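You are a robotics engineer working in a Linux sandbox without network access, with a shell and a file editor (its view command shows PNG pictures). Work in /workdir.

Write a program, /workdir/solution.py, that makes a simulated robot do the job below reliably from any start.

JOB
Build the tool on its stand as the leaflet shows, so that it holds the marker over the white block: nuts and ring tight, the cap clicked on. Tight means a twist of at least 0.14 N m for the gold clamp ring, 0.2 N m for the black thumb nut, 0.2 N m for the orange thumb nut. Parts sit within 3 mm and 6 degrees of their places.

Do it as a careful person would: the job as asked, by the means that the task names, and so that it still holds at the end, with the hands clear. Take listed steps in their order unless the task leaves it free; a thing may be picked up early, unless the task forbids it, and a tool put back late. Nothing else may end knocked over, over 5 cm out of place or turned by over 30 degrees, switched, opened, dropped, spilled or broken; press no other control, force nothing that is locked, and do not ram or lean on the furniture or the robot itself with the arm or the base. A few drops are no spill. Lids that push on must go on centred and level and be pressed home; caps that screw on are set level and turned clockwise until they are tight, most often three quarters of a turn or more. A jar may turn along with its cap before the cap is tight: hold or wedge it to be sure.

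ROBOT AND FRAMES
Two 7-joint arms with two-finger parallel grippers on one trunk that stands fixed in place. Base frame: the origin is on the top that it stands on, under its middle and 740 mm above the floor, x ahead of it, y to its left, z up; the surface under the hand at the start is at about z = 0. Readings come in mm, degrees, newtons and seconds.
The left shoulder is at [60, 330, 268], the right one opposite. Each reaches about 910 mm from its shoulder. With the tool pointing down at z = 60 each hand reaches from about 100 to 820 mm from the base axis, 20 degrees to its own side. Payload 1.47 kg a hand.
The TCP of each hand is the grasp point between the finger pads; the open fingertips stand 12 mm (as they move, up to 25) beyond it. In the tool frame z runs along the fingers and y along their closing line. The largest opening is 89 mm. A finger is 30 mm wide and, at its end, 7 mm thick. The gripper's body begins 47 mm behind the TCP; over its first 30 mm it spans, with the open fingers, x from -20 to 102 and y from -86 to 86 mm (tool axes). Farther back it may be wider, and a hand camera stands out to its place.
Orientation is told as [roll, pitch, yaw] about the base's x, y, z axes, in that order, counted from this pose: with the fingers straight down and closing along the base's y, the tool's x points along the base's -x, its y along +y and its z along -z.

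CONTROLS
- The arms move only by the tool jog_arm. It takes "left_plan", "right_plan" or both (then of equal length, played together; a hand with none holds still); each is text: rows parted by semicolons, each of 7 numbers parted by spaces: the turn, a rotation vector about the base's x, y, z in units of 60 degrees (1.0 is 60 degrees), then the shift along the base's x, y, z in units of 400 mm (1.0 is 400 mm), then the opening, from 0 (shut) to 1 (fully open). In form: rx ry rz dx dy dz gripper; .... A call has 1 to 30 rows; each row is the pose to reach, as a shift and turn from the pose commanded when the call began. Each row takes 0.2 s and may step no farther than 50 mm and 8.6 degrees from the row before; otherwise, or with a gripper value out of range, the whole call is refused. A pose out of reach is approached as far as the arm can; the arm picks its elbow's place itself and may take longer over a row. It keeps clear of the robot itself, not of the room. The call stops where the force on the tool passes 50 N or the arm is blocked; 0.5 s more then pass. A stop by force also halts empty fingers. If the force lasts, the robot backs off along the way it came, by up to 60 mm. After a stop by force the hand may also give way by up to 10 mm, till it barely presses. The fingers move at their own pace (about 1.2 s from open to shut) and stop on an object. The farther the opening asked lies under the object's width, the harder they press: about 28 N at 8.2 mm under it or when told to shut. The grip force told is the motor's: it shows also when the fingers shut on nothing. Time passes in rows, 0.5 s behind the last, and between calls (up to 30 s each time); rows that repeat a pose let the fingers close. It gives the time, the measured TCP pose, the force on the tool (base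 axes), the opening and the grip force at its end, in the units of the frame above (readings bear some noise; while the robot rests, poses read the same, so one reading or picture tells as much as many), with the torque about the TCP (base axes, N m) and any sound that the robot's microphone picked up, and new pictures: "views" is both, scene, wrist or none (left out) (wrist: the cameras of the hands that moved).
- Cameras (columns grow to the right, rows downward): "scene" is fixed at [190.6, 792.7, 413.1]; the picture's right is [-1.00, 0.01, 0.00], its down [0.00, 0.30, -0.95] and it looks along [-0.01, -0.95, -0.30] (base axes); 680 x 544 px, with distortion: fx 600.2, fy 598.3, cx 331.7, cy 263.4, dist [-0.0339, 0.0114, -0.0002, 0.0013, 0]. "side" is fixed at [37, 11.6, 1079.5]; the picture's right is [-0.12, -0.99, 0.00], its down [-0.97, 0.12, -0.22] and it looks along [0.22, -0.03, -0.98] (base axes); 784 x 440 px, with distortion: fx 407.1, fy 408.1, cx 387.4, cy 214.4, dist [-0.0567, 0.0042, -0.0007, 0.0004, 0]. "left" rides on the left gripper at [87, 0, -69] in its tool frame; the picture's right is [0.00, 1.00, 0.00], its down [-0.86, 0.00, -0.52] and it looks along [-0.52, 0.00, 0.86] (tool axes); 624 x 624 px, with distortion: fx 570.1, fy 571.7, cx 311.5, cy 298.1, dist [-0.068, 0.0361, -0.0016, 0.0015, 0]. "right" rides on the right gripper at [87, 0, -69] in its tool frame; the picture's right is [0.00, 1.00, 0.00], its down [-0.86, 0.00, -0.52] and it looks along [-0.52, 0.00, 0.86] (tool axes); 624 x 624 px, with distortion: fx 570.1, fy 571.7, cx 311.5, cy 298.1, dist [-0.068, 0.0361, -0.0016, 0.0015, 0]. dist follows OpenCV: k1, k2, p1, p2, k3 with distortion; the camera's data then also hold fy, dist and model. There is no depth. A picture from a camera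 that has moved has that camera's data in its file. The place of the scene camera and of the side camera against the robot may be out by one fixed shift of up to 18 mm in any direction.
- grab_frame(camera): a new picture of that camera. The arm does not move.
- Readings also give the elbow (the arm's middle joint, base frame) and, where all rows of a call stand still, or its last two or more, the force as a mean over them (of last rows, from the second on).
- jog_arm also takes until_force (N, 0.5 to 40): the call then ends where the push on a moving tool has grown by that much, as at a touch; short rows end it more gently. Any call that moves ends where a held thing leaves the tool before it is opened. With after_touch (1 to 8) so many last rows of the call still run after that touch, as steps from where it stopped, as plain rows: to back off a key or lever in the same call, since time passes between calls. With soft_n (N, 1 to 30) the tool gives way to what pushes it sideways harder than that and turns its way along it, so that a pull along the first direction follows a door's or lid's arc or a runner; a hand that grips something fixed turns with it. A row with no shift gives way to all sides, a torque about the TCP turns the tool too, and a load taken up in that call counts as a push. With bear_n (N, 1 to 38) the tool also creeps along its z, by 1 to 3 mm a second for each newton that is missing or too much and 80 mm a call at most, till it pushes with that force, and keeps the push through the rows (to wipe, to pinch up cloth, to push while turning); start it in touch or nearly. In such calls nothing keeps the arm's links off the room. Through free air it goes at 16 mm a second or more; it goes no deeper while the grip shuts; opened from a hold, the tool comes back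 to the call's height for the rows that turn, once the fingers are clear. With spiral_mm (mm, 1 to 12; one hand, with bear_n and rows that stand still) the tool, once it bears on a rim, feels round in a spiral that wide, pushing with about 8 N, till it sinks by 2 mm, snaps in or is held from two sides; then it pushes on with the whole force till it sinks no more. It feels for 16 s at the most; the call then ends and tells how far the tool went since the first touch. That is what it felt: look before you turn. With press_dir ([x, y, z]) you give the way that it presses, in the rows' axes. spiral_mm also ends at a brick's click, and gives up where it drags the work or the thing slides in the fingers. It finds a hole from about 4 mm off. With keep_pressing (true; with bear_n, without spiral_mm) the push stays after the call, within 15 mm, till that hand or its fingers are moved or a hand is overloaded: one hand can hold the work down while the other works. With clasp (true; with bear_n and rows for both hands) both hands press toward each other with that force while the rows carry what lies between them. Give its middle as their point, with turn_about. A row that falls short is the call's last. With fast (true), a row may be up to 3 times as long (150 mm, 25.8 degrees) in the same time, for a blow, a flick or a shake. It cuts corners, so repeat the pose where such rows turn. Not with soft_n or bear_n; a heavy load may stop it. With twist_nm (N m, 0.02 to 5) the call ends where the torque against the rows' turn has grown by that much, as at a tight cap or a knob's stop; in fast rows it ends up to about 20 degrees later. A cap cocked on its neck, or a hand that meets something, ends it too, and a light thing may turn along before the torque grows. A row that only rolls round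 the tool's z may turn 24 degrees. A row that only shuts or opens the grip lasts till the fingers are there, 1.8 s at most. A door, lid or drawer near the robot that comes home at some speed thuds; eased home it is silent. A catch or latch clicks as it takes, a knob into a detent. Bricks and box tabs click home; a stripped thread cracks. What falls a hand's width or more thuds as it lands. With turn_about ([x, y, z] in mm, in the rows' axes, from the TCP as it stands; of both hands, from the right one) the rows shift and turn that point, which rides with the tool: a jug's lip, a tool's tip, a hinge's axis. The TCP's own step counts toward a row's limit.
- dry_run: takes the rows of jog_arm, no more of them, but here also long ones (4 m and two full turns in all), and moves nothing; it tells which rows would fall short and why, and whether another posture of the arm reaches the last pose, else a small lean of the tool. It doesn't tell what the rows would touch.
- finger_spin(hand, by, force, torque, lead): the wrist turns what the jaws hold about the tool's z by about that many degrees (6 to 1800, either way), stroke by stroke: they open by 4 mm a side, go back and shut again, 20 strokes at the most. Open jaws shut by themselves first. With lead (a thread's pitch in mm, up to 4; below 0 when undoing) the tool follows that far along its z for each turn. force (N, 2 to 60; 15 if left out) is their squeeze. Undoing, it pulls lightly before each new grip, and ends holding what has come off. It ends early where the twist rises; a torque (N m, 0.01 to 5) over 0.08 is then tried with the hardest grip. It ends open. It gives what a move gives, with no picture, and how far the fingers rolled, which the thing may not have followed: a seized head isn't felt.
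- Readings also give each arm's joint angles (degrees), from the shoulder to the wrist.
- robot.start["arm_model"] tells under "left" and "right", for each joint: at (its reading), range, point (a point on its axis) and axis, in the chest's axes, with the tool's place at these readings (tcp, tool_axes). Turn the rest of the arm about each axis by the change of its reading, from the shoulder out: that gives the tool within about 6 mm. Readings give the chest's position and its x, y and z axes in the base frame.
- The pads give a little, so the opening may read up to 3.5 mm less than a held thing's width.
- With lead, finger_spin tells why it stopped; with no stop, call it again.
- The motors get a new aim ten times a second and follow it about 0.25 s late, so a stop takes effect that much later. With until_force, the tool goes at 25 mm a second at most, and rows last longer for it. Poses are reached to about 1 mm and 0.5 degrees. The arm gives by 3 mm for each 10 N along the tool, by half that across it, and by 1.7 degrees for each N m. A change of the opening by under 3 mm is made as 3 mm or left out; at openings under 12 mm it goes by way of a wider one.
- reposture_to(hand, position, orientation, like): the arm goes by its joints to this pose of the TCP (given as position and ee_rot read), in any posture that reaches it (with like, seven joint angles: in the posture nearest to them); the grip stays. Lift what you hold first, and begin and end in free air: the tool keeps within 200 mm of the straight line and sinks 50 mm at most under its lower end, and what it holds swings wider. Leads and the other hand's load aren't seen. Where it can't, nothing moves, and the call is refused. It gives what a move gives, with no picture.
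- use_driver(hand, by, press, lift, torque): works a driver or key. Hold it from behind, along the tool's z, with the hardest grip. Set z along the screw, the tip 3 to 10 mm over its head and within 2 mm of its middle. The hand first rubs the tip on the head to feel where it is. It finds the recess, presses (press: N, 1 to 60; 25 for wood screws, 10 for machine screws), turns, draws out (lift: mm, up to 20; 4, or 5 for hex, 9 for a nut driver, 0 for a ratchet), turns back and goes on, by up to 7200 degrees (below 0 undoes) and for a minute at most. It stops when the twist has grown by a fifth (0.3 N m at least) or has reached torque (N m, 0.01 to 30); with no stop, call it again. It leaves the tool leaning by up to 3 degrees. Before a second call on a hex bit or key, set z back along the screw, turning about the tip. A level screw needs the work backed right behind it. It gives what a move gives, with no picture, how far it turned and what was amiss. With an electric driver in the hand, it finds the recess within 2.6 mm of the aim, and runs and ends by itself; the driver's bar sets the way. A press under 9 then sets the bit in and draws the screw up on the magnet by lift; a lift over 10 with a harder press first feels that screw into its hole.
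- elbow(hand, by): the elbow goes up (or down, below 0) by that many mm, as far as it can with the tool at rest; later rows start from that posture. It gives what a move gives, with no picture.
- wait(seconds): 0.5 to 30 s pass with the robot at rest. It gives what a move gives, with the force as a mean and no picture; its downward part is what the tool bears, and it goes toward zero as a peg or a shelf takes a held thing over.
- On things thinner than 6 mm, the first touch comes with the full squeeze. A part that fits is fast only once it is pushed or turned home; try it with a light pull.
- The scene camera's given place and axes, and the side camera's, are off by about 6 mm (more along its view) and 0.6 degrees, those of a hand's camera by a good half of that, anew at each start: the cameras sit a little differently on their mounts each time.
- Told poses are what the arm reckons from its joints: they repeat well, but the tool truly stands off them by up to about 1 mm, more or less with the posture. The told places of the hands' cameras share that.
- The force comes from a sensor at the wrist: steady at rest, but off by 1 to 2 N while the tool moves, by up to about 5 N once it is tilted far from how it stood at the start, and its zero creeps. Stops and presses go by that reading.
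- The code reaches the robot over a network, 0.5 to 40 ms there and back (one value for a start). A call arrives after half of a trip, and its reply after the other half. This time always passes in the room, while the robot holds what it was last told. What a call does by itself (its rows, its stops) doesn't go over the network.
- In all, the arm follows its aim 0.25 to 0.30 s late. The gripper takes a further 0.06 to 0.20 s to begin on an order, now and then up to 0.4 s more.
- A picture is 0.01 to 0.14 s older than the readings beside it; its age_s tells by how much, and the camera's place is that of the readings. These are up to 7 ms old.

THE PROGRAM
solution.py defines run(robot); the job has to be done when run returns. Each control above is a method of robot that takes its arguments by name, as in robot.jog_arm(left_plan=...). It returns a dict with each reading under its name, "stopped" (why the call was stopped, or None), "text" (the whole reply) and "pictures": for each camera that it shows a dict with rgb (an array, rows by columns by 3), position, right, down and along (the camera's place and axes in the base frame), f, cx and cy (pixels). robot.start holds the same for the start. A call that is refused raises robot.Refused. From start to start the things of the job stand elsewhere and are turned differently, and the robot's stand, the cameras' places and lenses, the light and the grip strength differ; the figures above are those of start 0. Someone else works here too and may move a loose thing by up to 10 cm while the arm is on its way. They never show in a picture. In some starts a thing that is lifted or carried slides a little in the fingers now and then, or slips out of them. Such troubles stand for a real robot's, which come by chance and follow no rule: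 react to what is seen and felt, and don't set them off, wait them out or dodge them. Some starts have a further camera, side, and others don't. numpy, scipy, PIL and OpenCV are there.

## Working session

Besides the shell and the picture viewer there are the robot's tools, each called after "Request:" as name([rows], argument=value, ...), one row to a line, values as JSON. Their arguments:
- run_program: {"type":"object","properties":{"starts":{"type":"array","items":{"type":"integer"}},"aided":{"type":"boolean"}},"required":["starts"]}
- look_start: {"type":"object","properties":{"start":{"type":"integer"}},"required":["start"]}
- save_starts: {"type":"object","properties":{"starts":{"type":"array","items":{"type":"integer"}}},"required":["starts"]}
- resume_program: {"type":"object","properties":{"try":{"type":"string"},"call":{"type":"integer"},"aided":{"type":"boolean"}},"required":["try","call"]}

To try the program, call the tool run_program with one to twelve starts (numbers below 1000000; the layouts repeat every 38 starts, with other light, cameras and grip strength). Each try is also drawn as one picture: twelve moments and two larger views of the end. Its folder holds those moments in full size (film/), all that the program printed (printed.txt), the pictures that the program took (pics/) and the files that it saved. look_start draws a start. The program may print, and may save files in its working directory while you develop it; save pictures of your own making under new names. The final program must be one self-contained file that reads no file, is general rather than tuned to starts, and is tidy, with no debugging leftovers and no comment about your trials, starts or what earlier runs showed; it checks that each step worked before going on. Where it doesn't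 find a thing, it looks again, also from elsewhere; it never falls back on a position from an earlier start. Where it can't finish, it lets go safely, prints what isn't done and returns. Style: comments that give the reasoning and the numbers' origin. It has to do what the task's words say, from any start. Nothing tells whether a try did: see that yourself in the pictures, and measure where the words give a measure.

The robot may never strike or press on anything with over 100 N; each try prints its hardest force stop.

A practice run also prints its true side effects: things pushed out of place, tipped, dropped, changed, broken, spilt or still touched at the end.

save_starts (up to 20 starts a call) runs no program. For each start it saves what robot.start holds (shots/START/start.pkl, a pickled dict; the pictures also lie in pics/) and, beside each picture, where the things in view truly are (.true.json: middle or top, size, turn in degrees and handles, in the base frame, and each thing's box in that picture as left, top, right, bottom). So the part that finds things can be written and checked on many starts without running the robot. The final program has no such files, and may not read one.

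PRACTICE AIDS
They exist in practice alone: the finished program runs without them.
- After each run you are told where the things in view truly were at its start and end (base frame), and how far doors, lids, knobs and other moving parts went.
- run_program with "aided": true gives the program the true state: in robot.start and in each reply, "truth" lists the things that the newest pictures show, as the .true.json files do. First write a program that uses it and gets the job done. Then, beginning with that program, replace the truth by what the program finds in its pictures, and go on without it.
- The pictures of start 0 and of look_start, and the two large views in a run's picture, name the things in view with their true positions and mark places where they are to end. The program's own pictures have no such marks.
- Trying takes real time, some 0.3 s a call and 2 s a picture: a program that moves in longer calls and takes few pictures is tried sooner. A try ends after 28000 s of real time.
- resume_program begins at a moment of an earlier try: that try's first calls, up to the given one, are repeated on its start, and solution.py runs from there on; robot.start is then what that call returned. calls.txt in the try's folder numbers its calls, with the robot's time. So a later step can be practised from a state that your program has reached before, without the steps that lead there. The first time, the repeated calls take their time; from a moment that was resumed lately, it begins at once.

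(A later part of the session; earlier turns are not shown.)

```bash
cd /workdir && cat src/i_run.py && cat dev/r3.py && cat src/a_head.py && sed -n 1,140p src/g_plan.py
```

```text
# ---------------------------------------------------------------- the job

class Step:
    """One part's place: a point and some yaws in the frame of the part that an earlier step has put on.

    rims are the heights over the seat at which the part may catch on its way down, and narrows
    those with under 0.7 mm of play. It is let go at the height rest, from where it is screwed
    or pressed home; or it falls the last bit.
    """

    def __init__(self, kind, base, place, yaws, rims, narrows=(), rest=0.0, fall=0.0, torque=0.0, presses=()):
        self.kind, self.base, self.place, self.yaws = kind, base, place, yaws
        self.rims, self.narrows, self.entry = rims, narrows, max([*rims, *narrows])
        self.rest, self.fall, self.torque, self.presses = rest, fall, torque, presses
        self.thing = None       # the part, once it is on
        self.tried = None       # the hand and its pose at the last try
        self.turned = 0.0       # how far a nut has been run down
        self.begun = 0          # how many replies had come before this step
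        self.truing = None      # the step whose part is to be trued up after this one

    def seat(self, yaw):
        return self.base.thing.pose @ pose(*self.place, yaw)

    def note(self, thing, yaw):
        """The part is on its place."""
        thing.pose, thing.base = self.seat(0 if thing.kind in ROUND else yaw), self.base.thing
        thing.placed, thing.lost, self.thing = True, False, thing

    def undo(self):
        """The part is not on its place after all."""
        self.thing.placed, self.thing.lost, self.thing.base = False, True, None
        self.thing, self.turned = None, 0.0


def leaflet(stand):
    """The steps in the leaflet's order. The heights follow from the parts' sizes and the depths of their holes."""
    base = Step("stand", None, None, None, [0])
    base.thing = stand
    body = Step("body", base, (BODY_AT, 0, PLATE_TOP + 75), (0,), [20])
    nuts = [Step("black nut", base, (x, 0, 100.8), ANY, [6.2], rest=6.2, torque=0.2) for x in STUDS]
    nuts[0].truing = body
    # The rods may lean apart in their holes; feeling round on their tips draws them together.
    carriage = Step("carriage", body, (CARRIAGE_AT, 0, 23.8), (0,), [], [75])
    marker = Step("marker", carriage, (HOLDER, 0, -29), ANY, [65], [28], presses=[6])
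    rod_places = [(ROD_HOLE[0], side * ROD_HOLE[1]) for side in (-1, 1)]
    return [Step("mount", base, (PEG, 0, PLATE_TOP), ACROSS, [6]),
            Step("block", base, (PEG, 0, PLATE_TOP + 24.3), (0,), [9.5]),
            *(Step("post", base, (x, 0, PLATE_TOP), SQUARE, [STUD_TOP - PLATE_TOP]) for x in STUDS),
            body,
            *nuts,
            *(Step("rod", body, (*place, 4), ANY, [20], presses=[8]) for place in rod_places),
            carriage,
            *(Step("spring", body, (*place, 53.5), ANY, [45], fall=10) for place in rod_places),
            Step("plate", body, (COLUMN_STUD + 11, 0, 88.8), (0,), [19.2, 10]),
            Step("orange nut", body, (COLUMN_STUD, 0, 100.7), ANY, [6.6], rest=6.6, torque=0.2),
            marker,
            Step("ring", carriage, (HOLDER, 0, 30), ANY, [56], [32, 5.5], rest=2.5, torque=0.14),
            Step("cap", marker, (0, 0, 99.5), ANY, [], [22], rest=4, presses=[20, 27, 34])]


def recover(cell):
    """After trouble: get out of any tight place, and put a load back where it was taken."""
    for hand in cell.hands:
        for _ in range(3):
            try:
                if hand.way_out and hand.load:
                    hand.leave()
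                elif hand.way_out:
                    let_go(hand, max(hand.opening, hand.width + RELEASE * (hand.opening == 0)))
                if hand.load:
                    set_down(hand, hand.pick.start)
                break
            except Trouble as why:
                print(why)


def do_step(cell, step):
    """Put a part on and make it fast. A part may slip or be moved at any time, so the step gets ten tries."""
    step.begun = len(cell.sounds)
    for hand in cell.hands:
        hand.failures.clear()
    for _ in range(10):
        for thing in cell.things:
            if thing.lost and not stayed(cell, step, thing):
                find(cell, thing)
        step.tried = None
        try:
            if not step.thing:
                install(fetch(cell, step), step)
            if step.torque:
                tighten(cell, step)
            if step.presses:
                press_home(cell, step)
            elif step.tried:
                check(cell, step)
            if step.truing:
                true_up(cell, step.truing)
            return
        except Trouble as why:
            print(why)
            if step.tried and "slipped" not in str(why):
                step.tried[0].failures.append(step.tried[1])
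            recover(cell)
    raise Trouble(f"the {step.kind} could not be put on")


def run(robot):
    cell, left = Cell(robot), None
    try:
        Survey(cell).run()
        left = leaflet(cell.stand)
        while left:
            do_step(cell, left[0])
            left.pop(0)
        print("The tool is built.")
    except Trouble as why:
        print(f"Giving up, as {why}. Not done:", ", ".join(step.kind for step in left) if left else "all")
    for hand in cell.hands:
        try:
            cell.make_way(hand)
        except Trouble as why:
            print(why)
_lower = lower
TW = []
def lower(hand, step, seat, height):
    if step.kind == 'post' and not hasattr(step, 'twisted'):
        step.twisted = 1
        if not TW: TW.extend([(5, -40), (-20, 8), (35, -4), (-10, 22)][int(abs(hand.cell.stand.pose[1, 3] + hand.cell.all_of('rack')[0].pose[1, 3]) / 7) % 4])
        a = TW.pop(0); print('twist', a)
        _lower(hand, step, turned(seat, a, seat[:3, 3]), height)
        thing, hand.load = hand.load, None
        thing.pose, thing.lost = hand.pose @ hand.hold @ pose(z=40, yaw=-a), True
        raise Trouble('the post slipped (staged)')
    _lower(hand, step, seat, height)

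def run(robot):
    steps = []; D.robot = robot; D.done = 0
    try:
        if STATE:
            cell, steps = restore(robot, pickle.loads(base64.b64decode(STATE)))
        else:
            cell = Cell(robot); Survey(cell).run()
            steps = leaflet(cell.stand)
            for t in cell.things: log(t.kind, P(t.pose), 'LOST' * t.lost)
        D.steps = steps
        for k, step in list(enumerate(steps))[D.done:LAST]:
            snapshot(cell, steps, k); log('STEP', k, step.kind, 'at call', D.n)
            do_step(cell, step); D.done = k + 1
        print('built')
    except Exception as e:
        log(traceback.format_exc()); print('ENDED at step %d' % D.done, repr(e))
    if steps: snapshot(cell, steps, 'end')
    for h in cell.hands:
        log(h.side, h.mount[:3, 3], turn_between(np.eye(4), h.mount))
        if D.done == 17: cell.make_way(h)
"""Build the marker tool on its test stand, in the leaflet's order.

The hand cameras find every part by fitting a wire model of it to the edges in
their pictures. Each part is picked from above, measured again in the fingers,
set on its place with a watch on the force, and then checked in a picture.

Units are mm, degrees and newtons. A pose is a 4 x 4 matrix. The sizes of the
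parts, the gripper and the furniture were measured in close hand-camera
pictures taken from several sides.
"""
import collections
import functools
import itertools

import cv2
import numpy as np
from numpy.linalg import inv as inverse
from scipy import fft
from scipy.spatial import ConvexHull, cKDTree
from scipy.spatial.transform import Rotation


class Trouble(Exception):
    """A move or a check went wrong; the step may be tried again."""


class Blocked(Trouble):
    """The arm could not go the chosen way; another way may do."""


# ---------------------------------------------------------------- geometry

def pose(x=0.0, y=0.0, z=0.0, yaw=0.0, pitch=0.0, roll=0.0):
    T = np.eye(4)
    T[:3, :3] = Rotation.from_euler("xyz", [roll, pitch, yaw], degrees=True).as_matrix()
    T[:3, 3] = x, y, z
    return T


def carry(T, points):
    return np.asarray(points, float) @ T[:3, :3].T + T[:3, 3]


def shifted(T, x=0.0, y=0.0, z=0.0):
    """T moved along the base's axes."""
    out = T.copy()
    out[:3, 3] += x, y, z
    return out


def twisted(T, twist, centre):
    """T turned about a point by twist[3:] (a rotation vector in radians) and moved by twist[:3]."""
    step = np.eye(4)
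    step[:3, :3] = Rotation.from_rotvec(twist[3:]).as_matrix()
    step[:3, 3] = centre - step[:3, :3] @ centre + twist[:3]
    return step @ T


def turned(T, yaw, centre):
    """T turned about the upright through a point."""
    return twisted(T, np.array([0, 0, 0, 0, 0, np.radians(yaw)]), np.asarray(centre, float))


def turn_between(A, B):
    """The rotation vector (degrees, base axes) that takes A's axes to B's."""
    return Rotation.from_matrix(B[:3, :3] @ A[:3, :3].T).as_rotvec(degrees=True)


def yaw_of(T):
    return np.degrees(np.arctan2(T[1, 0], T[0, 0]))


def tilt_of(T):
    return np.degrees(np.arccos(np.clip(T[2, 2], -1, 1)))


def alike(A, B, distance, angle):
    return norm(A[:3, 3] - B[:3, 3]) < distance and norm(turn_between(A, B)) < angle


def wrap(angle, period=360.0):
    return (angle + period / 2) % period - period / 2


def norm(v):
    return np.linalg.norm(v, axis=-1)


def rectangle(x0, x1, y0, y1, z):
    return np.array([(x0, y0, z), (x1, y0, z), (x1, y1, z), (x0, y1, z)], float)


def hoop(r, z, count=16):
    a = np.arange(count) * 2 * np.pi / count
    return np.c_[r * np.cos(a), r * np.sin(a), np.full(count, z)]


def skin_of(corners, gap):
    """Points all over the convex hull of some corners, about a gap apart."""
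    points = []
    for triangle in corners[ConvexHull(corners).simplices]:
        count = int(norm(triangle - np.roll(triangle, 1, 0)).max() / gap) + 1
        i, j = np.triu_indices(count + 1)
        points.append(np.c_[i, j - i, count - j] / count @ triangle)
    points = np.concatenate(points)
    return np.r_[corners, points[np.unique((points / gap).round(), axis=0, return_index=True)[1]]]


def faces_of(corners):
    """The planes (outward normal, offset) of the convex hull of some points."""
    return np.unique(ConvexHull(corners).equations.round(4), axis=0)


def blocked(solids, points, eye, slack=0.3):
    """Which points are hidden from the eye by convex solids, each shrunk by the slack."""
    hidden = np.zeros(len(points), bool)
    for faces in solids:
        height = points @ faces[:, :3].T + faces[:, 3] + slack
        rate = (eye - points) @ faces[:, :3].T
        at = -height / np.where(rate == 0, 1e-9, rate)
        hidden |= np.where(rate >= 0, at, 1).min(1) > np.where(rate < 0, at, 0).max(1).clip(0)
    return hidden


DOWN = pose(pitch=180)      # the tool's axes with the fingers straight down


def tool_pose(point, yaw, pitch=0.0):
    """Fingers down at a point; yaw is the way the hand's camera faces."""
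    return pose(*point, yaw=yaw, pitch=pitch) @ DOWN



# ---------------------------------------------------------------- choosing grips

# The plain ways to hold a standing part: where along it, the fingertips' height over its
# base, the hand's yaws in its frame, its width between the pads, and a cost.
Grip = collections.namedtuple("Grip", "x tips yaws width cost", defaults=[0.0])
ACROSS, SQUARE, ANY = (0, 180), (0, 90, 180, 270), tuple(range(0, 360, 15))
GRIPS = {"mount": [Grip(0, 2.5, ANY, 55.6)],
         "block": [Grip(x, 12, ACROSS, 54, abs(x) / 50) for x in (0, -14, 14)],
         "post": [Grip(0, 48, SQUARE, 24.9)],
         "body": [Grip(18, 22, (0,), 17.7)],            # the strut, over the middle of its mass
         "black nut": [Grip(0, 7, (0,), 25.8)],
         "orange nut": [Grip(0, 6, (0,), 25.8)],
         "ring": [Grip(0, 2.5, (0,), 27.5)],
         # high, so that the palm stays over the rods and the stud; the second way hides the work from the camera
         "carriage": [Grip(-21, 18, (0,), 47.7), Grip(-21, 18, (180,), 47.7, 1.5)],
         "plate": [Grip(0, 3, ACROSS, 48), Grip(0, 3, (90, 270), 44)],
         "rod": [Grip(x, 70, (0,), 6) for x in (-7, 7)],            # off the pads' middle, to clear the column
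         "spring": [Grip(x, 18, (0,), 10.4) for x in (-6, 6)],
         "marker": [Grip(0, 72, (0,), 12.2)],
         # beside its clip; the second way has the clip between the camera and the mouth
         "cap": [Grip(0, 24, (0,), 15.4), Grip(0, 24, (180,), 15.4, 1.5)]}
# More ways, which only do for moving a part out of a tight spot.
SPARE_GRIPS = {"block": [Grip(0, 22, (90, 270), 78.8, 2)],                  # by its sloping ends
               "carriage": [Grip(0, 10, (90, 270), 72.8, 1)],
               "body": [Grip(18, 22, (180,), 17.7), Grip(COLUMN_STUD, 73, (90, 270), 13.7, 2)],
               **{kind: [GRIPS[kind][0]._replace(x=x, cost=1) for x in (-8, 8)] for kind in DISCS}}
# A part that has fallen over is pinched at a slant, somewhere on this stretch of its axis.
WAISTS = {"post": (0, 75), "rod": (3, 92), "spring": (0, 34), "marker": (15, 121), "cap": (0, 47),
          "black nut": (5, 14.3), "orange nut": (5, 14.3), "ring": (0.5, 14.5)}
# A broad part that has tumbled is taken by opposite sides: a frame between them with its y across, and the width.
FLANKS = {"mount": [(pose(0, 0, 5, yaw), 55.6) for yaw in range(0, 180, 30)],
          "block": [(pose(0, 0, 16), 54), (pose(0, 3.5, 20.1, roll=90), 40.2)],
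          "body": [(pose(76, 0, 12, 90), 50.7), (pose(COLUMN_STUD, 0, 80, 90), 13.7)],
          "carriage": [(pose(-25.2, 0, 15), 47.7), (pose(-25.2, 0, 14.85, roll=90), 29.7), (pose(0, 0, 15, 90), 72.8)],
          "plate": [(pose(0, 0, 6), 48), (pose(0, 0, 6, 90), 44)]}

APPROACH = 115.0    # from this far back the camera has the part near the middle of its picture
RELEASE = 8.0       # the fingers let go by 4 mm a side
VIEW_GAP = 40.0     # with this much air under it, a held part doesn't hide its place from the camera
EASY = 5.5          # a plan that costs more has a joint near its end or a finger close to something
RELAY = 4.0         # the cost of putting a part down and taking it up anew
TURN = 30.0         # and that of each further turn that a tumbled part needs
STEEP = -0.47       # a tool that is over 62 degrees off the upright has its wrist on the table

# A way to take a part. start is the part's pose, hold its pose in the tool frame, and pitch the tool's
# slant against its axis (above 0 the camera rises). With grazing, the fingertips go down to the floor.
# A part that can't be righted in one go is left in the attitude halfway.
Pick = collections.namedtuple("Pick", "cost start hold width pitch grazing halfway hand opening",
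                              defaults=(False, None, None, None))


def hold_of(grip, yaw, pitch=0.0):
    """The part's pose in the tool frame.

    A leaning pad must still reach down at the part's middle, or it would squeeze a round part out. So it
    is moved along until its low corner hangs only 3 mm lower than that, and 2.5 mm over the floor at least.
    """
    along = 15.5 * np.sign(pitch) - 3 / np.sin(np.radians(pitch)) if pitch else 0
    tips = tool_pose((grip.x, 0, max(grip.tips, 5.5 * bool(pitch))), yaw, pitch)
    return inverse(tips @ pose(x=along, z=-fingertip(grip.width)))


def floor_under(shape, T):
    return max(carry(T, shape.skin)[:, 2].min(), 0)


def plain_grips(kind, start, grips, pitches):
    """Groups of picks; those of a group differ only in the side from which a round part is taken."""
    for grip, pitch in itertools.product(grips, pitches):
        for yaw in grip.yaws:
            yield [Pick(grip.cost + abs(pitch) / 10 + (kind == "cap" and spin != 0), start @ pose(yaw=spin),
                        hold_of(grip, yaw, pitch), grip.width, pitch) for spin in (ANY if kind in ROUND else (0,))]


def pinches(kind, start, pitches):
    """Groups of picks across a fallen part's axis.

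    The pads reach 12 mm past the axis, or 5, or down to 1 mm over the floor; a post's flat faces
    also give a hold short of the axis. The longer the stretch between the pads (the bite),
    the less the part can swivel.
    """
    width, (low, high), floor = GRIPS[kind][0].width, WAISTS[kind], floor_under(SHAPES[kind], start)
    pads, tip, axis = hand_boxes(width)[:2], fingertip(width), np.outer(np.arange(low, high, 0.5), (0, 0, 1))
    depths, flat = ((12, 5, -3), 9) if kind == "post" else ((12, 5), 0)
    ends = [start, start @ pose(z=low + high, pitch=180)] if kind in EITHER_END else [start]
    starts = [end @ pose(yaw=spin) for end in ends for spin in range(0, 360, 90 if kind == "post" else 30)]
    overhang = 8 / (high - low)     # where only an end is free, the pads' sides take its last 7 mm
    for pitch, share in itertools.product(pitches, (0.5,) if kind in DISCS else (-overhang, 0.2, 0.5, 0.8, 1 + overhang)):
        slant, group = tool_pose((0, 0, low + share * (high - low)), 0, pitch), []
        for at in starts:
            _, askew, upward = (at @ slant)[2, :3]
            for deepest in depths if upward < STEEP and abs(askew) < 0.6 else ():
                options = []
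                for x in (0, -5, 5, -10, 10):
                    T = at @ slant @ pose(x=x, z=-tip)
                    room = (lowest(pads, T) - floor - 1) / -upward
                    hold = inverse(backed(T, -min(room, deepest))) @ at
                    across, _, along = carry(hold, axis).T
                    bite = ((np.abs(across) < 14.5) & (along < tip + flat - 1) & (along > tip - 40)).sum() / 2
                    cost = (4 * (1 + upward) + 2 * abs(askew) + (20 - min(bite, 20)) / 10 + abs(share - 0.5)
                            + abs(x) / 50 + (12 - deepest) / 7)
                    options += [Pick(cost, at, hold, width, pitch, room < deepest, at)] * bool(bite >= 4.5)
                group += options[:1] + sorted(options[1:], key=lambda pick: pick.cost)[:1]
        yield group


@functools.cache
def turning_holds(kind):
    """The holds on a tumbled broad part, as picks without a start.

    A hold leaves the hand clear of the table in some of the part's rests, and so can turn it from one of
    them to another. Into the upright it tips by itself from 30 degrees, which spares the hand a flat slant.
    """
    shape, found = SHAPES[kind], []
    for (frame, width), side, pitch in itertools.product(FLANKS[kind], ACROSS, range(0, 360, 10)):
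        slant, boxes = frame @ pose(yaw=side, pitch=pitch), hand_boxes(width + 9)
        tipped = pose(pitch=np.clip(150 - tilt_of(slant), 0, 30)) @ pose(yaw=-np.degrees(np.arctan2(slant[1, 2], slant[0, 2])))
        attitudes, corners = np.array([tipped] + rests(kind)[1:]), box_corners(boxes)
        ups = attitudes[:, 2, :3]
        for depth, x in itertools.product((12, 7, 3), (0, -7, 7, -13, 13)):
            T = slant @ pose(x=x, z=depth - fingertip(width))
            room = (carry(T, corners) @ ups.T).min(0) - (shape.skin @ ups.T).min(0)
            fits = (room > 2) & (ups @ T[:3, 2] < STEEP) & (np.abs(ups @ T[:3, 1]) < 0.6)
            if fits.any() and box_gap(swept(boxes, APPROACH), T, shape.skin) > 2:
                found.append((fits, attitudes, Pick((12 - depth) / 4 + abs(x) / 7, None, inverse(T), width, pitch)))
    fits, turns = np.array([hold[0] for hold in found]), np.r_[0, np.full(len(ups) - 1, 9)]
    for _ in range(3):
        onward = np.where(fits, turns, 9)
        turns = np.minimum(turns, np.where(fits, onward.min(1)[:, None] + 1, 9).min(0))
    return [pick._replace(cost=pick.cost + TURN * left.min(), halfway=attitudes[left.argmin()])
            for (_, attitudes, pick), left in zip(found, onward) if left.min() < 9]


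def turning_grips(kind, start):
    """Groups of picks of a tumbled broad part. The steeper the tool, in taking and in leaving it, the better."""
    groups = collections.defaultdict(list)
    for pick in turning_holds(kind):
        _, askew, upward = pick.hold[:3, :3] @ start[2, :3]
```

```bash
cd /workdir && cat src/e_hand.py
```

```text
# ---------------------------------------------------------------- clearance and moves

class Thing:
    """A part or a piece of furniture, at the pose where it was last seen. It moves along with its base."""

    def __init__(self, kind, T, base=None):
        self.kind, self.shape, self.pose, self.base = kind, SHAPES[kind], T, base
        self.placed = self.lost = False

    @property
    def middle(self):
        return carry(self.pose, self.shape.middle)


def ball_skin(count=160):
    z = np.linspace(-1, 1, count)
    angle = np.arange(count) * np.pi * (3 - np.sqrt(5))
    return np.c_[np.sqrt(1 - z * z) * np.cos(angle), np.sqrt(1 - z * z) * np.sin(angle), z]


def box_corners(boxes):
    return np.concatenate([list(itertools.product(*box.T)) for box in boxes])


def lowest(boxes, T):
    return carry(T, box_corners(boxes))[:, 2].min()


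def box_gap(boxes, T, points):
    """How near the points come to boxes that are given in the frame T (up to 60 mm)."""
    local = carry(inverse(T), points)
    local = local[((local > boxes.min((0, 1)) - 60) & (local < boxes.max((0, 1)) + 60)).all(1)]
    outside = np.maximum(boxes[:, None, 0] - local, local - boxes[:, None, 1]).clip(0)
    return float(np.sqrt((outside * outside).sum(-1).min(initial=3600)))


def swept(boxes, travel):
    """The room that the boxes take when the tool comes in along its z."""
    return boxes - np.array([(0, 0, travel), (0, 0, 0)])


def backed(T, distance):
    return T @ pose(z=-distance)


# The robot refuses a move that brings a hand within about 200 mm of the other arm's shoulder.
SHOULDER_ROOM = np.concatenate([hoop(165, z, 48) for z in range(230, 701, 20)])
COLUMN_SKIN = np.concatenate([hoop(60, z, 48) + (*column, 0) for column in COLUMNS for z in range(0, 320, 8)])


def column_cost(T, opening):
    """The robot keeps a gripper 70 mm, give or take 10, from a column's axis."""
    if norm(T[:2, 3] - COLUMNS).min() > 290:
        return 0.0
    gap = box_gap(hand_boxes(opening), T, COLUMN_SKIN)
    return 10 * max(1 - gap / 25, 0) ** 2 if gap > 0 else np.inf


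class Surroundings:
    """All that one arm must keep clear of, as points: the things, and the other arm.

    A plan for later moves leaves that arm out, as it will have made way by then. For a part
    that lies on something, that top is the floor, and what is lower doesn't count.
    """

    def __init__(self, hand, skip=(), later=False, floor=0.0):
        self.hand, self.floor, other = hand, floor, hand.other
        clouds = [carry(t.pose, t.shape.skin) for t in hand.cell.known(without=[hand.load, *skip])]
        clouds.append(SHOULDER_ROOM + other.arm.shoulder * (1, 1, 0))
        if not later:
            clouds += [middle + r * ball_skin() for middle, r in zip(other.arm.balls(other.joints), other.arm.ball_radius)]
            clouds.append(carry(other.pose, box_corners(hand_boxes(other.width))))
        points = np.concatenate(clouds)
        self.points, self.tree = points[points[:, 2] > floor + 1], cKDTree(points, balanced_tree=False)

    def gap(self, boxes, T):
        return box_gap(boxes, T, self.points)

    def arm_gap(self, joints):
        """The room round the links from the elbow on; the upper arm only sweeps over its own column."""
        arm = self.hand.arm
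        balls = arm.balls(joints)[..., 5:, :]
        distance = np.minimum(self.tree.query(balls, distance_upper_bound=150)[0], balls[..., 2])
        return (distance - arm.ball_radius[5:]).min(-1)

    def tool_gap(self, T, opening):
        """The room round the gripper and its load, the table included."""
        return min(self.hand.lowest_point(T, opening), *(self.gap(*solid) for solid in self.hand.bulk(T, opening)))

    def posture(self, poses, opening=FULL_OPENING):
        """The easiest posture at the first pose from which the arm can pass through the rest, and its cost."""
        arm, later, total = self.hand.arm, None, None
        for T in poses[::-1]:
            joints = arm.postures(T)
            joints = joints[np.argsort(arm.strain(joints))[:30]]
            if not len(joints):
                return np.inf, None
            gap = self.arm_gap(joints)
            cost = (arm.strain(joints) + np.where(gap > 5, (1 - gap / 50).clip(0) * 3, np.inf)) / len(poses)
            if later is not None:
                change = np.abs(joints[:, None] - later)
                cost += (total + (change[..., [0, 2, 4]].max(-1) / 30) ** 2
                         + np.where(change.max(-1) > 110, np.inf, 0)).min(1)
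            later, total = joints, cost
        return float(total.min()) + max(column_cost(T, opening) for T in poses), later[total.argmin()]


def between(A, B, count):
    """Poses on the straight way from A to B, in count steps."""
    twist = np.r_[B[:3, 3] - A[:3, 3], np.radians(turn_between(A, B))]
    return [twisted(A, twist * k / count, A[:3, 3]) for k in range(1, count + 1)]


GIVE = 0.5              # how far a push leaves the tool behind its aim, in mm for each newton
OVER_PARTS = 114.0      # the hands cross the bench above the tallest loose part, the body (108 mm)


class Hand:
    """One arm with its gripper and camera."""

    def __init__(self, cell, side):
        self.cell, self.side = cell, side
        chest = pose(*cell.readings["chest position"])
        chest[:3, :3] = np.transpose(cell.readings["chest axes"])
        self.arm = Arm(cell.readings["arm_model"][side], chest)
        self.mount = np.eye(4)
        self.aim = self.pose            # the pose last commanded, from which rows count
        self.opening = FULL_OPENING     # as last asked; 0 when it grips
        self.load = self.hold = None    # what it holds, and that thing's pose in the tool frame
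        self.seen = self.held = None    # that pose as the camera shows it, and the opening read on gripping
        self.pick = None                # how and where it was taken
        self.way_out = None             # in a tight place: the direction out, and how far along it the free air begins
        self.failures = []              # tool poses at which something went wrong

    def reading(self, name):
        return np.array(self.cell.readings[f"{self.side}_{name}"], float)

    @property
    def other(self):
        return self.cell.hands[self is self.cell.hands[0]]

    @property
    def pose(self):
        return pose(*self.reading("position"), *self.reading("ee_rot")[::-1]) @ DOWN

    @property
    def joints(self):
        return self.reading("joint angles")

    @property
    def width(self):
        return float(self.reading("grip_width"))

    def bulk(self, T, opening):
        """The boxes round the gripper and its load at the tool pose T, each set with its frame."""
        return [(hand_boxes(opening), T)] + ([(self.load.shape.bounds, T @ self.hold)] if self.load else [])

    def lowest_point(self, T, opening):
        return min(lowest(*solid) for solid in self.bulk(T, opening))

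    def distrust(self, T):
        """The extra cost of a pose like those that failed before."""
        return 3 * sum(alike(T, failure, 25, 25) for failure in self.failures)

    def look(self):
        picture = self.cell.call("grab_frame", camera=self.side)["pictures"][self.side]
        return View(picture, self, self.width)

    def plan(self, rows):
        """jog_arm's text for (pose, opening) rows."""
        numbers = [np.r_[turn_between(self.aim, T) / 60, (T[:3, 3] - self.aim[:3, 3]) / 400, min(opening / FULL_OPENING, 1)]
                   for T, opening in rows]
        return {f"{self.side}_plan": "; ".join(" ".join(f"{n:.6f}" for n in row) for row in numbers)}

    def act(self, control, aim=None, **arguments):
        """Call a control that moves this hand. Friction leaves it up to 0.7 mm off its aim; if it
        is farther off, or was stopped, or finds its own way, the robot has taken a new aim where it is."""
        reply = self.cell.call(control, **arguments)
        kept = (aim is not None and not reply["stopped"] and norm(aim[:3, 3] - self.pose[:3, 3]) < 1.5 + 0.4 * norm(self.reading("force"))
                and norm(turn_between(aim, self.pose)) < 1.5)
        self.aim = aim if kept else shifted(self.pose, z=-GIVE * self.reading("force")[2] * ("bear_n" in arguments))
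        if self.load and ("left the tool" in str(reply["stopped"]) or self.width < self.held - 3.5):
            thing, self.load = self.load, None
            thing.pose, thing.lost = self.pose @ self.hold, True
            raise Trouble(f"the {thing.kind} slipped out of the fingers")
        return reply

    def jog(self, rows, **options):
        """Play (pose, opening) rows. Returns why they were stopped, or None."""
        aim = None if "bear_n" in options else rows[-1][0]
        self.opening = rows[-1][1]
        return self.act("jog_arm", aim, views="none", **self.plan(rows), **options)["stopped"]

    def rows(self, stops, step):
        """Poses on the straight ways from stop to stop; a row may turn by 8.6 degrees at most."""
        poses = [self.aim]
        for T in stops:
            count = max(norm(T[:3, 3] - poses[-1][:3, 3]) / step, norm(turn_between(poses[-1], T)) / 8)
            poses += between(poses[-1], T, int(np.clip(np.ceil(count), 1, 28)))
        return poses[1:]

    def move(self, T, step=40.0, within=5.0):
        """Go straight to T through free air, and get within so many mm and degrees of it."""
        stopped = self.jog([(P, self.opening) for P in self.rows([T], step) + [T]])
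        if stopped:
            raise Blocked(f"the {self.side} hand did not get through: {stopped}")
        self.arrive(T, within)

    def arrive(self, T, within):
        """Where the arm has fallen short, it is sure to do so again, and also with the hand turned round."""
        if not alike(self.pose, T, within, within):
            self.failures += [T, T @ pose(yaw=180)] * 2
            raise Blocked(f"the {self.side} arm fell short")

    def enter(self, outward):
        """Note the way out, before going from here into a tight place."""
        self.way_out = np.array(outward), np.dot(outward, self.aim[:3, 3])

    def leave(self, farther=0.0):
        """Go back out; it does no harm if the arm falls a little short."""
        outward, level = self.way_out
        self.move(shifted(self.aim, *outward * max(level + farther - outward @ self.aim[:3, 3], 0)), 25, np.inf)
        self.way_out = None

    def feel(self, stops, force, step=4.0):
        """Go through the stops until the push has grown by the force. Returns whether it touched."""
        touched = bool(self.jog([(P, self.opening) for P in self.rows(stops, step)], until_force=force))
        self.arrive(stops[-1], np.inf if touched else 7)
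        return touched

    def set_fingers(self, opening):
        self.jog([(self.aim, opening)] * 2)

    def bear(self, force, rows=3, **options):
        """Creep down until the tool pushes with the force."""
        self.jog([(self.aim, self.opening)] * rows, bear_n=force, press_dir=[0, 0, -1], **options)

    def roll(self, angle, pace, **options):
        """Turn about the tool's axis, clockwise from above, by so many degrees a row."""
        count = int(np.ceil(abs(angle) / pace))
        return self.jog([(self.aim @ pose(yaw=angle * k / count), self.opening) for k in range(1, count + 1)], **options)

    def exit(self, T, joints, level, around, opening):
        """A straight way from T up to a level, and a little aside if that gives more room or reach.

        Returns the pose and the posture at its end, or None.
        """
        best, least = (-np.inf, None), min(around.tool_gap(T, opening), 10) - 1
        for aside in np.r_[[(0, 0, 0)], hoop(60, 0, 8), hoop(130, 0, 8), hoop(220, 0, 8)]:
            P = shifted(T, *aside[:2], max(level - T[2, 3], 0))
            if norm(P[:3, 3] - T[:3, 3]) < 3:
                P, posture = T, joints
            else:
                postures = self.arm.postures(P)
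                postures = postures[np.abs(postures - joints).max(1) < 60]
                if not len(postures):
                    continue
                posture = postures[(norm(postures - joints) / 30 + self.arm.strain(postures)).argmin()]
            strained = max(self.arm.strain(posture) - self.arm.strain(joints), 0)
            merit = min(around.tool_gap(P, opening), 25) - norm(aside) / 15 - 4 * strained
            if merit > best[0] and all(around.tool_gap(Q, opening) >= least for Q in between(T, P, 8)):
                best = merit, (P, posture)
            if best[0] > 21:
                break
        return best[1]

    def route(self, T, joints, around, floor, opening):
        """The lowest clear way to T: up, across by the joints, and down. Returns the ends and the postures across.

        If need be, it goes by way of one or two easy postures, 350 mm out from the shoulder.
        """
        arm = self.arm

        @functools.cache
        def clear(a, b):
            """A move by the joints may stray a little from the straight joint path, so it gets 20 mm of room."""
            path = np.linspace(a, b, int(np.abs(np.subtract(b, a)).max() / 4) + 2)
            if around.arm_gap(path).min() < 5:
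                return False
            poses = arm.tool(path)
            least = max(min(20, *(around.tool_gap(poses[k], opening) - 2 for k in (0, -1))), 7)
            return all(around.tool_gap(P, opening) > least for P in poses)

        @functools.cache
        def exits(level):
            return self.exit(self.pose, self.joints, level, around, opening), self.exit(T, joints, level, around, opening)

        @functools.cache
        def easy(azimuth):
            return around.posture([tool_pose(carry(pose(*arm.shoulder[:2], 0, azimuth), (350, 0, 420)), azimuth + 180)])[1]

        floor = max(min(self.pose[2, 3], T[2, 3]), floor)
        if norm(T[:2, 3] - self.pose[:2, 3]) > 20 or norm(turn_between(self.pose, T)) > 20:
            floor = max(floor, *(P[2, 3] - self.lowest_point(P, opening) + OVER_PARTS for P in (self.pose, T)))
        for detours, level in itertools.product(range(3), np.arange(floor, floor + 420, 40)):
            if None not in exits(level):
                (up, over), (first, last) = zip(*exits(level))
                ways = ([first, *map(easy, azimuths), last] for azimuths in itertools.permutations(range(-90, 91, 30), detours))
                ways = [np.array(way) for way in ways if all(stop is not None for stop in way)]
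                for stops in sorted(ways, key=lambda way: norm(np.diff(way, axis=0)).sum()):
                    if all(clear(tuple(a), tuple(b)) for a, b in zip(stops, stops[1:])):
                        return up, stops, over
        raise Trouble(f"no clear way for the {self.side} hand")

    def reposture(self, T, joints):
        angles = Rotation.from_matrix((T @ DOWN)[:3, :3]).as_euler("xyz", degrees=True)
        reply = self.act("reposture_to", T, hand=self.side, position=T[:3, 3].tolist(),
                         orientation=angles.tolist(), like=joints.tolist())
        if reply["stopped"]:
            raise Blocked(f"the {self.side} arm was stopped: {reply['stopped']}")

    def travel(self, T, joints=None, floor=0.0, opening=None):
        """Go to a pose in free air, in the given posture or else the easiest, crossing no lower than the floor."""
        around = Surroundings(self)
        joints = around.posture([T])[1] if joints is None else joints
        if joints is None:
            raise Trouble(f"out of the {self.side} hand's reach")
        if opening is not None and opening < self.opening - 1:
            self.set_fingers(opening)
        # reposture_to wants the tool near the straight line, so a wide swing goes in legs of so many degrees.
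        for leg in (70, 35, 20):
            up, stops, over = self.route(T, joints, around, floor, max(self.width, opening or 0))
            legs = [q for a, b in zip(stops, stops[1:])
                    for q in np.linspace(a, b, int(np.abs(b - a)[:6].max() / leg) + 2)[1:]]
            try:
                if norm(up[:3, 3] - self.pose[:3, 3]) > 1:
                    self.move(up)
                if opening is not None and opening > self.opening + 1:
                    self.set_fingers(opening)
                for q in legs[:-1]:
                    self.reposture(self.arm.tool(q), q)
                self.reposture(over, legs[-1])
                if over is not T:
                    self.move(T)
                return
            except Blocked as why:
                print(f"{why}; trying a higher way")
                floor = up[2, 3] + 40
        raise Trouble(f"the {self.side} hand can't get there")


class Cell:
    """The robot, its latest readings, and what is known of the bench."""

    def __init__(self, robot):
        self.robot, self.readings = robot, robot.start
        self.hands = [Hand(self, side) for side in ("left", "right")]
        self.things = [Thing("trunk", pose())]
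        self.sounds = []

    def call(self, control, **arguments):
        try:
            reply = getattr(self.robot, control)(**arguments)
        except self.robot.Refused as why:
            raise Blocked(f"{control} was refused: {why}") from why
        self.readings = reply if "left_position" in reply else self.readings
        self.sounds.append(str(reply.get("heard", "")))
        return reply

    def all_of(self, kind):
        return [thing for thing in self.things if thing.kind == kind]

    @property
    def stand(self):
        return next(iter(self.all_of("stand")), None)

    def known(self, without=()):
        return [thing for thing in self.things if not thing.lost and thing not in without]

    def solids(self, without=()):
        """The things that may hide others in a picture, as (shape, pose) pairs."""
        return [(t.shape, t.pose) for t in self.known(without) if t.kind != "walls"]

    def move(self, thing, T):
        """Note a thing's new pose, and that of all that rides on it."""
        for rider in self.things:
            if rider.base is thing:
                self.move(rider, T @ inverse(thing.pose) @ rider.pose)
        thing.pose = T

    def on_bench(self, points):
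        """The bench reaches 650 mm to each side of the stand; until that is found, the middle is searched."""
        x, y = self.stand.pose[:2, 3] if self.stand else (100, 0)
        return (np.abs(points[:, 1] - y) < (630 if self.stand else 400)) & (points[:, 0] < x + 380) & (points[:, 0] > -60)

    def make_way(self, hand, floor=0.0):
        """Park the other hand high up, out on its own side."""
        other = hand.other
        side = np.sign(other.arm.shoulder[1])
        if other.pose[2, 3] > 430 and side * other.pose[1, 3] > 480:
            return
        around = Surroundings(other)
        for azimuth in (85, 70, 55, 40):
            spot = other.arm.shoulder[:2] + carry(pose(yaw=side * azimuth), (270, 0, 0))[:2]
            T = tool_pose((*spot, 460), side * (azimuth + 110))
            cost, joints = around.posture([T])
            if cost < 1 and around.tool_gap(T, FULL_OPENING) > 45:
                other.travel(T, joints, floor)
                return
        raise Trouble(f"no room to park the {other.side} hand")
```

```bash
cd /workdir && grep -n "STUDS\b.*=\|STUD_TOP.*=\|PLATE_TOP.*=" src/*.py | head; grep -n '"post"' src/b_shapes.py; sed -n '/^def best_seat/,/^def /p' src/g_plan.py; sed -n '/^def fit(/,/^def /p' src/c_vision.py; sed -n '/^def look_round/,/^def /p' src/f_tfind.py src/f_survey.py; sed -n '/^def hand_boxes/,/^def /p' src/*.py
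```

```text
src/b_shapes.py:95:STUDS = (-115.0, -60.0)     # along the stand, whose x runs from the studs to the peg
src/b_shapes.py:96:STUD_TOP = 107.0
src/b_shapes.py:98:PLATE_TOP = 12.0
src/b_shapes.py:103:    s.box(-154.3, 154.3, -59.2, 59.2, 0, PLATE_TOP, foot=0)
src/b_shapes.py:109:        s.cylinder(x, 0, 2.7, PLATE_TOP, 92, top=0, foot=0, side=0.5)
src/f_tfind.py:66:        rest = shifted(rest, z=min((0, PLATE_TOP, 20), key=lambda level: abs(level - low)) - low)
317:          "block": block_shape(), "post": post_shape(), "body": body_shape(), "black nut": nut_shape(),
def best_seat(around, step, hold, opening):
    """The cheapest of the step's yaws for a part held like this, as (cost, yaw, posture above the place)."""
    options, boxes = [(np.inf, None, None)], hand_boxes(opening)
    for yaw in step.yaws:
        seat = step.seat(yaw)
        T = shifted(seat, z=step.fall) @ inverse(hold)
        stops = [T] + [turned(T, swing, seat[:3, 3]) for swing in ((30, -30) if step.torque else ())]
        gap = min(lowest(boxes, T), *(around.gap(boxes, P) for P in stops + [shifted(T, z=step.entry / 2)]))
        # A place is known closely, so less room will do. The leaflet has the cap's clip at yaw 0.
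        cost = crowding(gap + 2) / 2 + around.hand.distrust(T) + (step.kind == "cap") * abs(wrap(yaw)) / 90
        if gap > 1 and cost < min(option[0] for option in options):
            strain, joints = around.posture([shifted(T, z=step.entry + VIEW_GAP)] + stops, opening)
            options.append((cost + strain, yaw, joints))
    return min(options, key=lambda option: option[0])


def rests_of(kind, pick):
def fit(view, shape, T, free=ON_TABLE, reaches=(6, 4, 3, 2, 2), others=(), axes=None, riders=()):
    """Lay the shape on the edges in the view. Returns its pose and the edges' support (0 to 1).

    free is the spread expected about T, in the base's axes or in the given ones. The search
    along each edge's normal narrows by the reaches (pixels). riders are (shape, pose) pairs
    that move with the shape.
    """
    centre = carry(T, shape.middle)
    frame = np.kron(np.eye(2), np.eye(3) if axes is None else axes[:3, :3])
    prior = frame @ np.diag(np.r_[free[:3], np.radians(free[3:])] ** -2.0) @ frame.T
    group, moved, sights = [(shape, T), *riders], np.zeros(6), []
    for turn, reach in enumerate(reaches):
        if turn % 2 == 0:
            sights = [Sight(view, *member, [*others, *group[:k], *group[k + 1:]]) for k, member in enumerate(group)]
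        for _ in range(2):
            A, b = prior.copy(), -prior @ moved
            for sight, (_, at) in zip(sights, group):
                more_A, more_b = sight.equations(at, centre + moved[:3], reach)
                A, b = A + more_A, b + more_b
            step = np.linalg.solve(A, b)
            group = [(member, twisted(at, step, centre + moved[:3])) for member, at in group]
            moved += step
    supports = [sight.support(at) for sight, (_, at) in zip(sights, group)]
    return group[0][1], float(np.average(supports, weights=[sight.weight.sum() + 1e-9 for sight in sights]))


def edge_field(image, blur):
def look_round(hands, point, count=3):
    """Pictures of a point from so many sides, by the hand that reaches round it best."""
    # A hand that is parked has a long way to come.
    _, stations, hand = min(((cost + norm(hand.pose[:2, 3] - point[:2]) / 200, stations, hand) for hand in hands
                             for cost, stations in [stations_round(hand, point)]), key=lambda option: option[0])
    views = []
    for T in stations[:count]:
        try:
            hand.cell.make_way(hand)
            hand.travel(T, opening=FULL_OPENING)
            views.append(hand.look())
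        except Trouble as why:
            print(why)
            hand.failures.append(T)
    return views


class Survey:
    """Looks over the bench from high up, always from where most of the unseen table shows."""

    HEIGHT = 400.0      # the fingertips stay over 100 mm above the easel, the tallest thing

    def __init__(self, cell):
        self.cell = cell
        self.spots = np.array([(x, y, 10.0) for x in range(-20, 700, 40) for y in range(-960, 961, 40)])
        self.views, self.sightings = [], []

    def shown(self, tool):
        shown = in_frame(tool, self.spots)
        for thing in self.cell.things:
            if thing.kind in ("trunk", "easel", "corner"):
                back = inverse(thing.pose)
                shown[shown] = ~blocked(thing.shape.solids, carry(back, self.spots[shown]),
                                        carry(back @ tool, CAMERA[:3, 3]), -12)
        return shown

    def next_station(self, hand, looks):
        """The best place for another look by this hand, while its half has table seen fewer times than that."""
        side = np.sign(hand.arm.shoulder[1])
        seen = sum(self.shown(view.tool) * 1 for view in self.views) + np.zeros(len(self.spots))
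        wanted = self.cell.on_bench(self.spots) & (side * self.spots[:, 1] > -30) & (seen < looks)
        around = Surroundings(hand)
        stations = [tool_pose((x, side * y, self.HEIGHT), yaw) for x in (260, 350, 440)
                    for y in range(-60, 560, 100) for yaw in range(0, 360, 30)]
        gains = [(self.shown(T) & wanted).sum() for T in stations]
        for k in np.argsort(gains)[::-1]:
            if gains[k] < 4:
                break
            if around.tool_gap(stations[k], FULL_OPENING) > 45 and around.posture([stations[k]])[0] < 1:
                return stations[k]
        return None

    def study(self, view):
        if np.allclose(view.hand.mount, np.eye(4)):
            calibrate(view.hand, [view])
        self.views.append(view)
        ahead = view.eye[:2] + 250 * view.camera[:2, 2] / norm(view.camera[:2, 2])
        zones = {kind: (ahead, 330) for kind in TOP_FACES if kind != "easel"}
        if self.cell.stand:     # any long edge passes for the easel's, so it is only sought behind the stand
            zones["easel"] = self.cell.stand.pose[:2, 3] + (220, 45), 150, 8
        self.sightings += [(support, kind, T, view) for kind, zone in zones.items()
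                           for support, T in search(view, kind, *zone) if support > 0.55]
        self.sort_out()

    def sort_out(self):
        """Keep the best-supported sightings that fit together: no two in one place, none behind the easel."""
        def agreeing(kind, T):
            """The same thing in other views, which are off by up to 12 mm before the cameras are calibrated."""
            best = {}
            for support, other, at, view in self.sightings:
                if other == kind and norm(at[:2, 3] - T[:2, 3]) < 14:
                    best[view] = max(best.get(view, (0,)), (support, *at[:2, 3]))
            return np.array(list(best.values()))

        ranked = []
        for support, kind, T, view in self.sightings:
            same = agreeing(kind, T)
            middle = np.average(same[:, 1:], 0, weights=same[:, 0] - 0.5)
            ranked.append((support + 0.08 * min(len(same) - 1, 2), kind, shifted(T, *(middle - T[:2, 3])), view))
        order = {"stand": 0, "easel": 1, "rack": 2}
        ranked.sort(key=lambda r: (order.get(r[1], 3), -r[0]))
        cell = self.cell
        cell.things = cell.all_of("trunk")
        for score, kind, T, view in ranked:
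            thing = Thing(kind, T)
            if (score < 0.7 or len(cell.all_of(kind)) >= ON_BENCH[kind]
                    or not (100 < T[0, 3] < 450 if kind == "stand" else cell.stand and cell.on_bench(T[None, :3, 3])[0])
                    or any(overlap(thing, other) for other in cell.things)
                    or any(blocked(e.shape.solids, carry(inverse(e.pose), [thing.middle]), carry(inverse(e.pose), view.eye), 5)[0]
                           for e in cell.all_of("easel"))):
                continue
            cell.things.append(thing)
            if kind == "stand":
                cell.things += [Thing("corner", pose(*(T[:2, 3] + corner))) for corner in CORNERS]
        # Until the stand tells where the walls are, they are taken to be as near as the bench allows.
        cell.things.append(Thing("walls", pose(*(cell.stand.pose[:2, 3] if cell.stand else (230, 230)))))
        for rack in cell.all_of("rack"):
            cell.things += [Thing(kind, rack.pose @ pose(x, 0, z), rack) for kind, x, z in IN_RACK]

    def missing(self):
        return [kind for kind, count in ON_BENCH.items() if len(self.cell.all_of(kind)) < count]

    def sweep(self, looks):
        """Look until all the table has been seen so many times; after the first round, only while something is missing."""
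        for hand in self.cell.hands:
            for _ in range(8):
                station = self.next_station(hand, looks) if looks == 1 or self.missing() else None
                if station is None:
                    break
                self.cell.make_way(hand, self.HEIGHT)
                hand.travel(station, floor=self.HEIGHT)
                self.study(hand.look())

    def calibrate(self):
        """Calibrate both cameras on three looks at the stand or more, and study all the pictures anew."""
        stand, views = self.cell.stand, self.views
        for hand in self.cell.hands:
            good = sum(Sight(view, stand.shape, stand.pose).share > 0.6 for view in views if view.hand is hand)
            if good < 3:
                views += look_round([hand], stand.middle, 3 - good)
            calibrate(hand, [view for view in views if view.hand is hand])
        self.views, self.sightings = [], []
        for view in views:
            self.study(view)

    def run(self):
        cell = self.cell
        self.sort_out()
        for looks in (1, 2, 3):
            if not cell.stand:
                self.sweep(looks)
        if cell.stand:
            self.calibrate()
        for looks in (1, 2, 3):
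            self.sweep(looks)
        for kind in self.missing():
            if kind in ("stand", "rack", "easel"):
                raise Trouble(f"the {kind} was not found")
            for _ in range(ON_BENCH[kind] - len(cell.all_of(kind))):
                cell.things.append(Thing(kind, cell.stand.pose))
                cell.things[-1].lost = True
def hand_boxes(opening):
    """Boxes (lowest and highest corner, tool frame) round the gripper; the first two are the pads."""
    half, tip = opening / 2, fingertip(opening)
    finger = [((-15.5, half, tip - 41), (15.5, half + 6.5, tip)),
              ((-10, half + 6.5, tip - 41), (10, half + 14, tip - 7)),
              ((-15, min(half + 2, 30), -47), (15, half + 22, tip - 39)),
              ((-9, half + 10, -75), (9, 54 + 0.39 * opening, tip - 56))]
    boxes = []
    for low, high in finger:
        boxes += [(low, high), ((low[0], -high[1], low[2]), (high[0], -low[1], high[2]))]
    return np.array(boxes + [((-22, -53, -80), (31, 53, -47)),       # palm
                             ((-38, -53, -230), (38, 53, -80)),      # housing and flange
                             ((-57, -18, -121), (-30, 18, -81)),     # box on the far side
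                             ((38, -8, -128), (80, 8, -85)),         # stalk
                             ((73, -16, -101), (112, 16, -64))], float)      # camera


# ---------------------------------------------------------------- pictures

# The hand camera's told place in the tool frame; its columns are right, down and along.
CAMERA = np.array([[0, -0.85514, -0.5184, 87], [1, 0, 0, 0], [0, -0.5184, 0.85514, -69], [0, 0, 0, 1.0]])


def kept_a_while(method):
```

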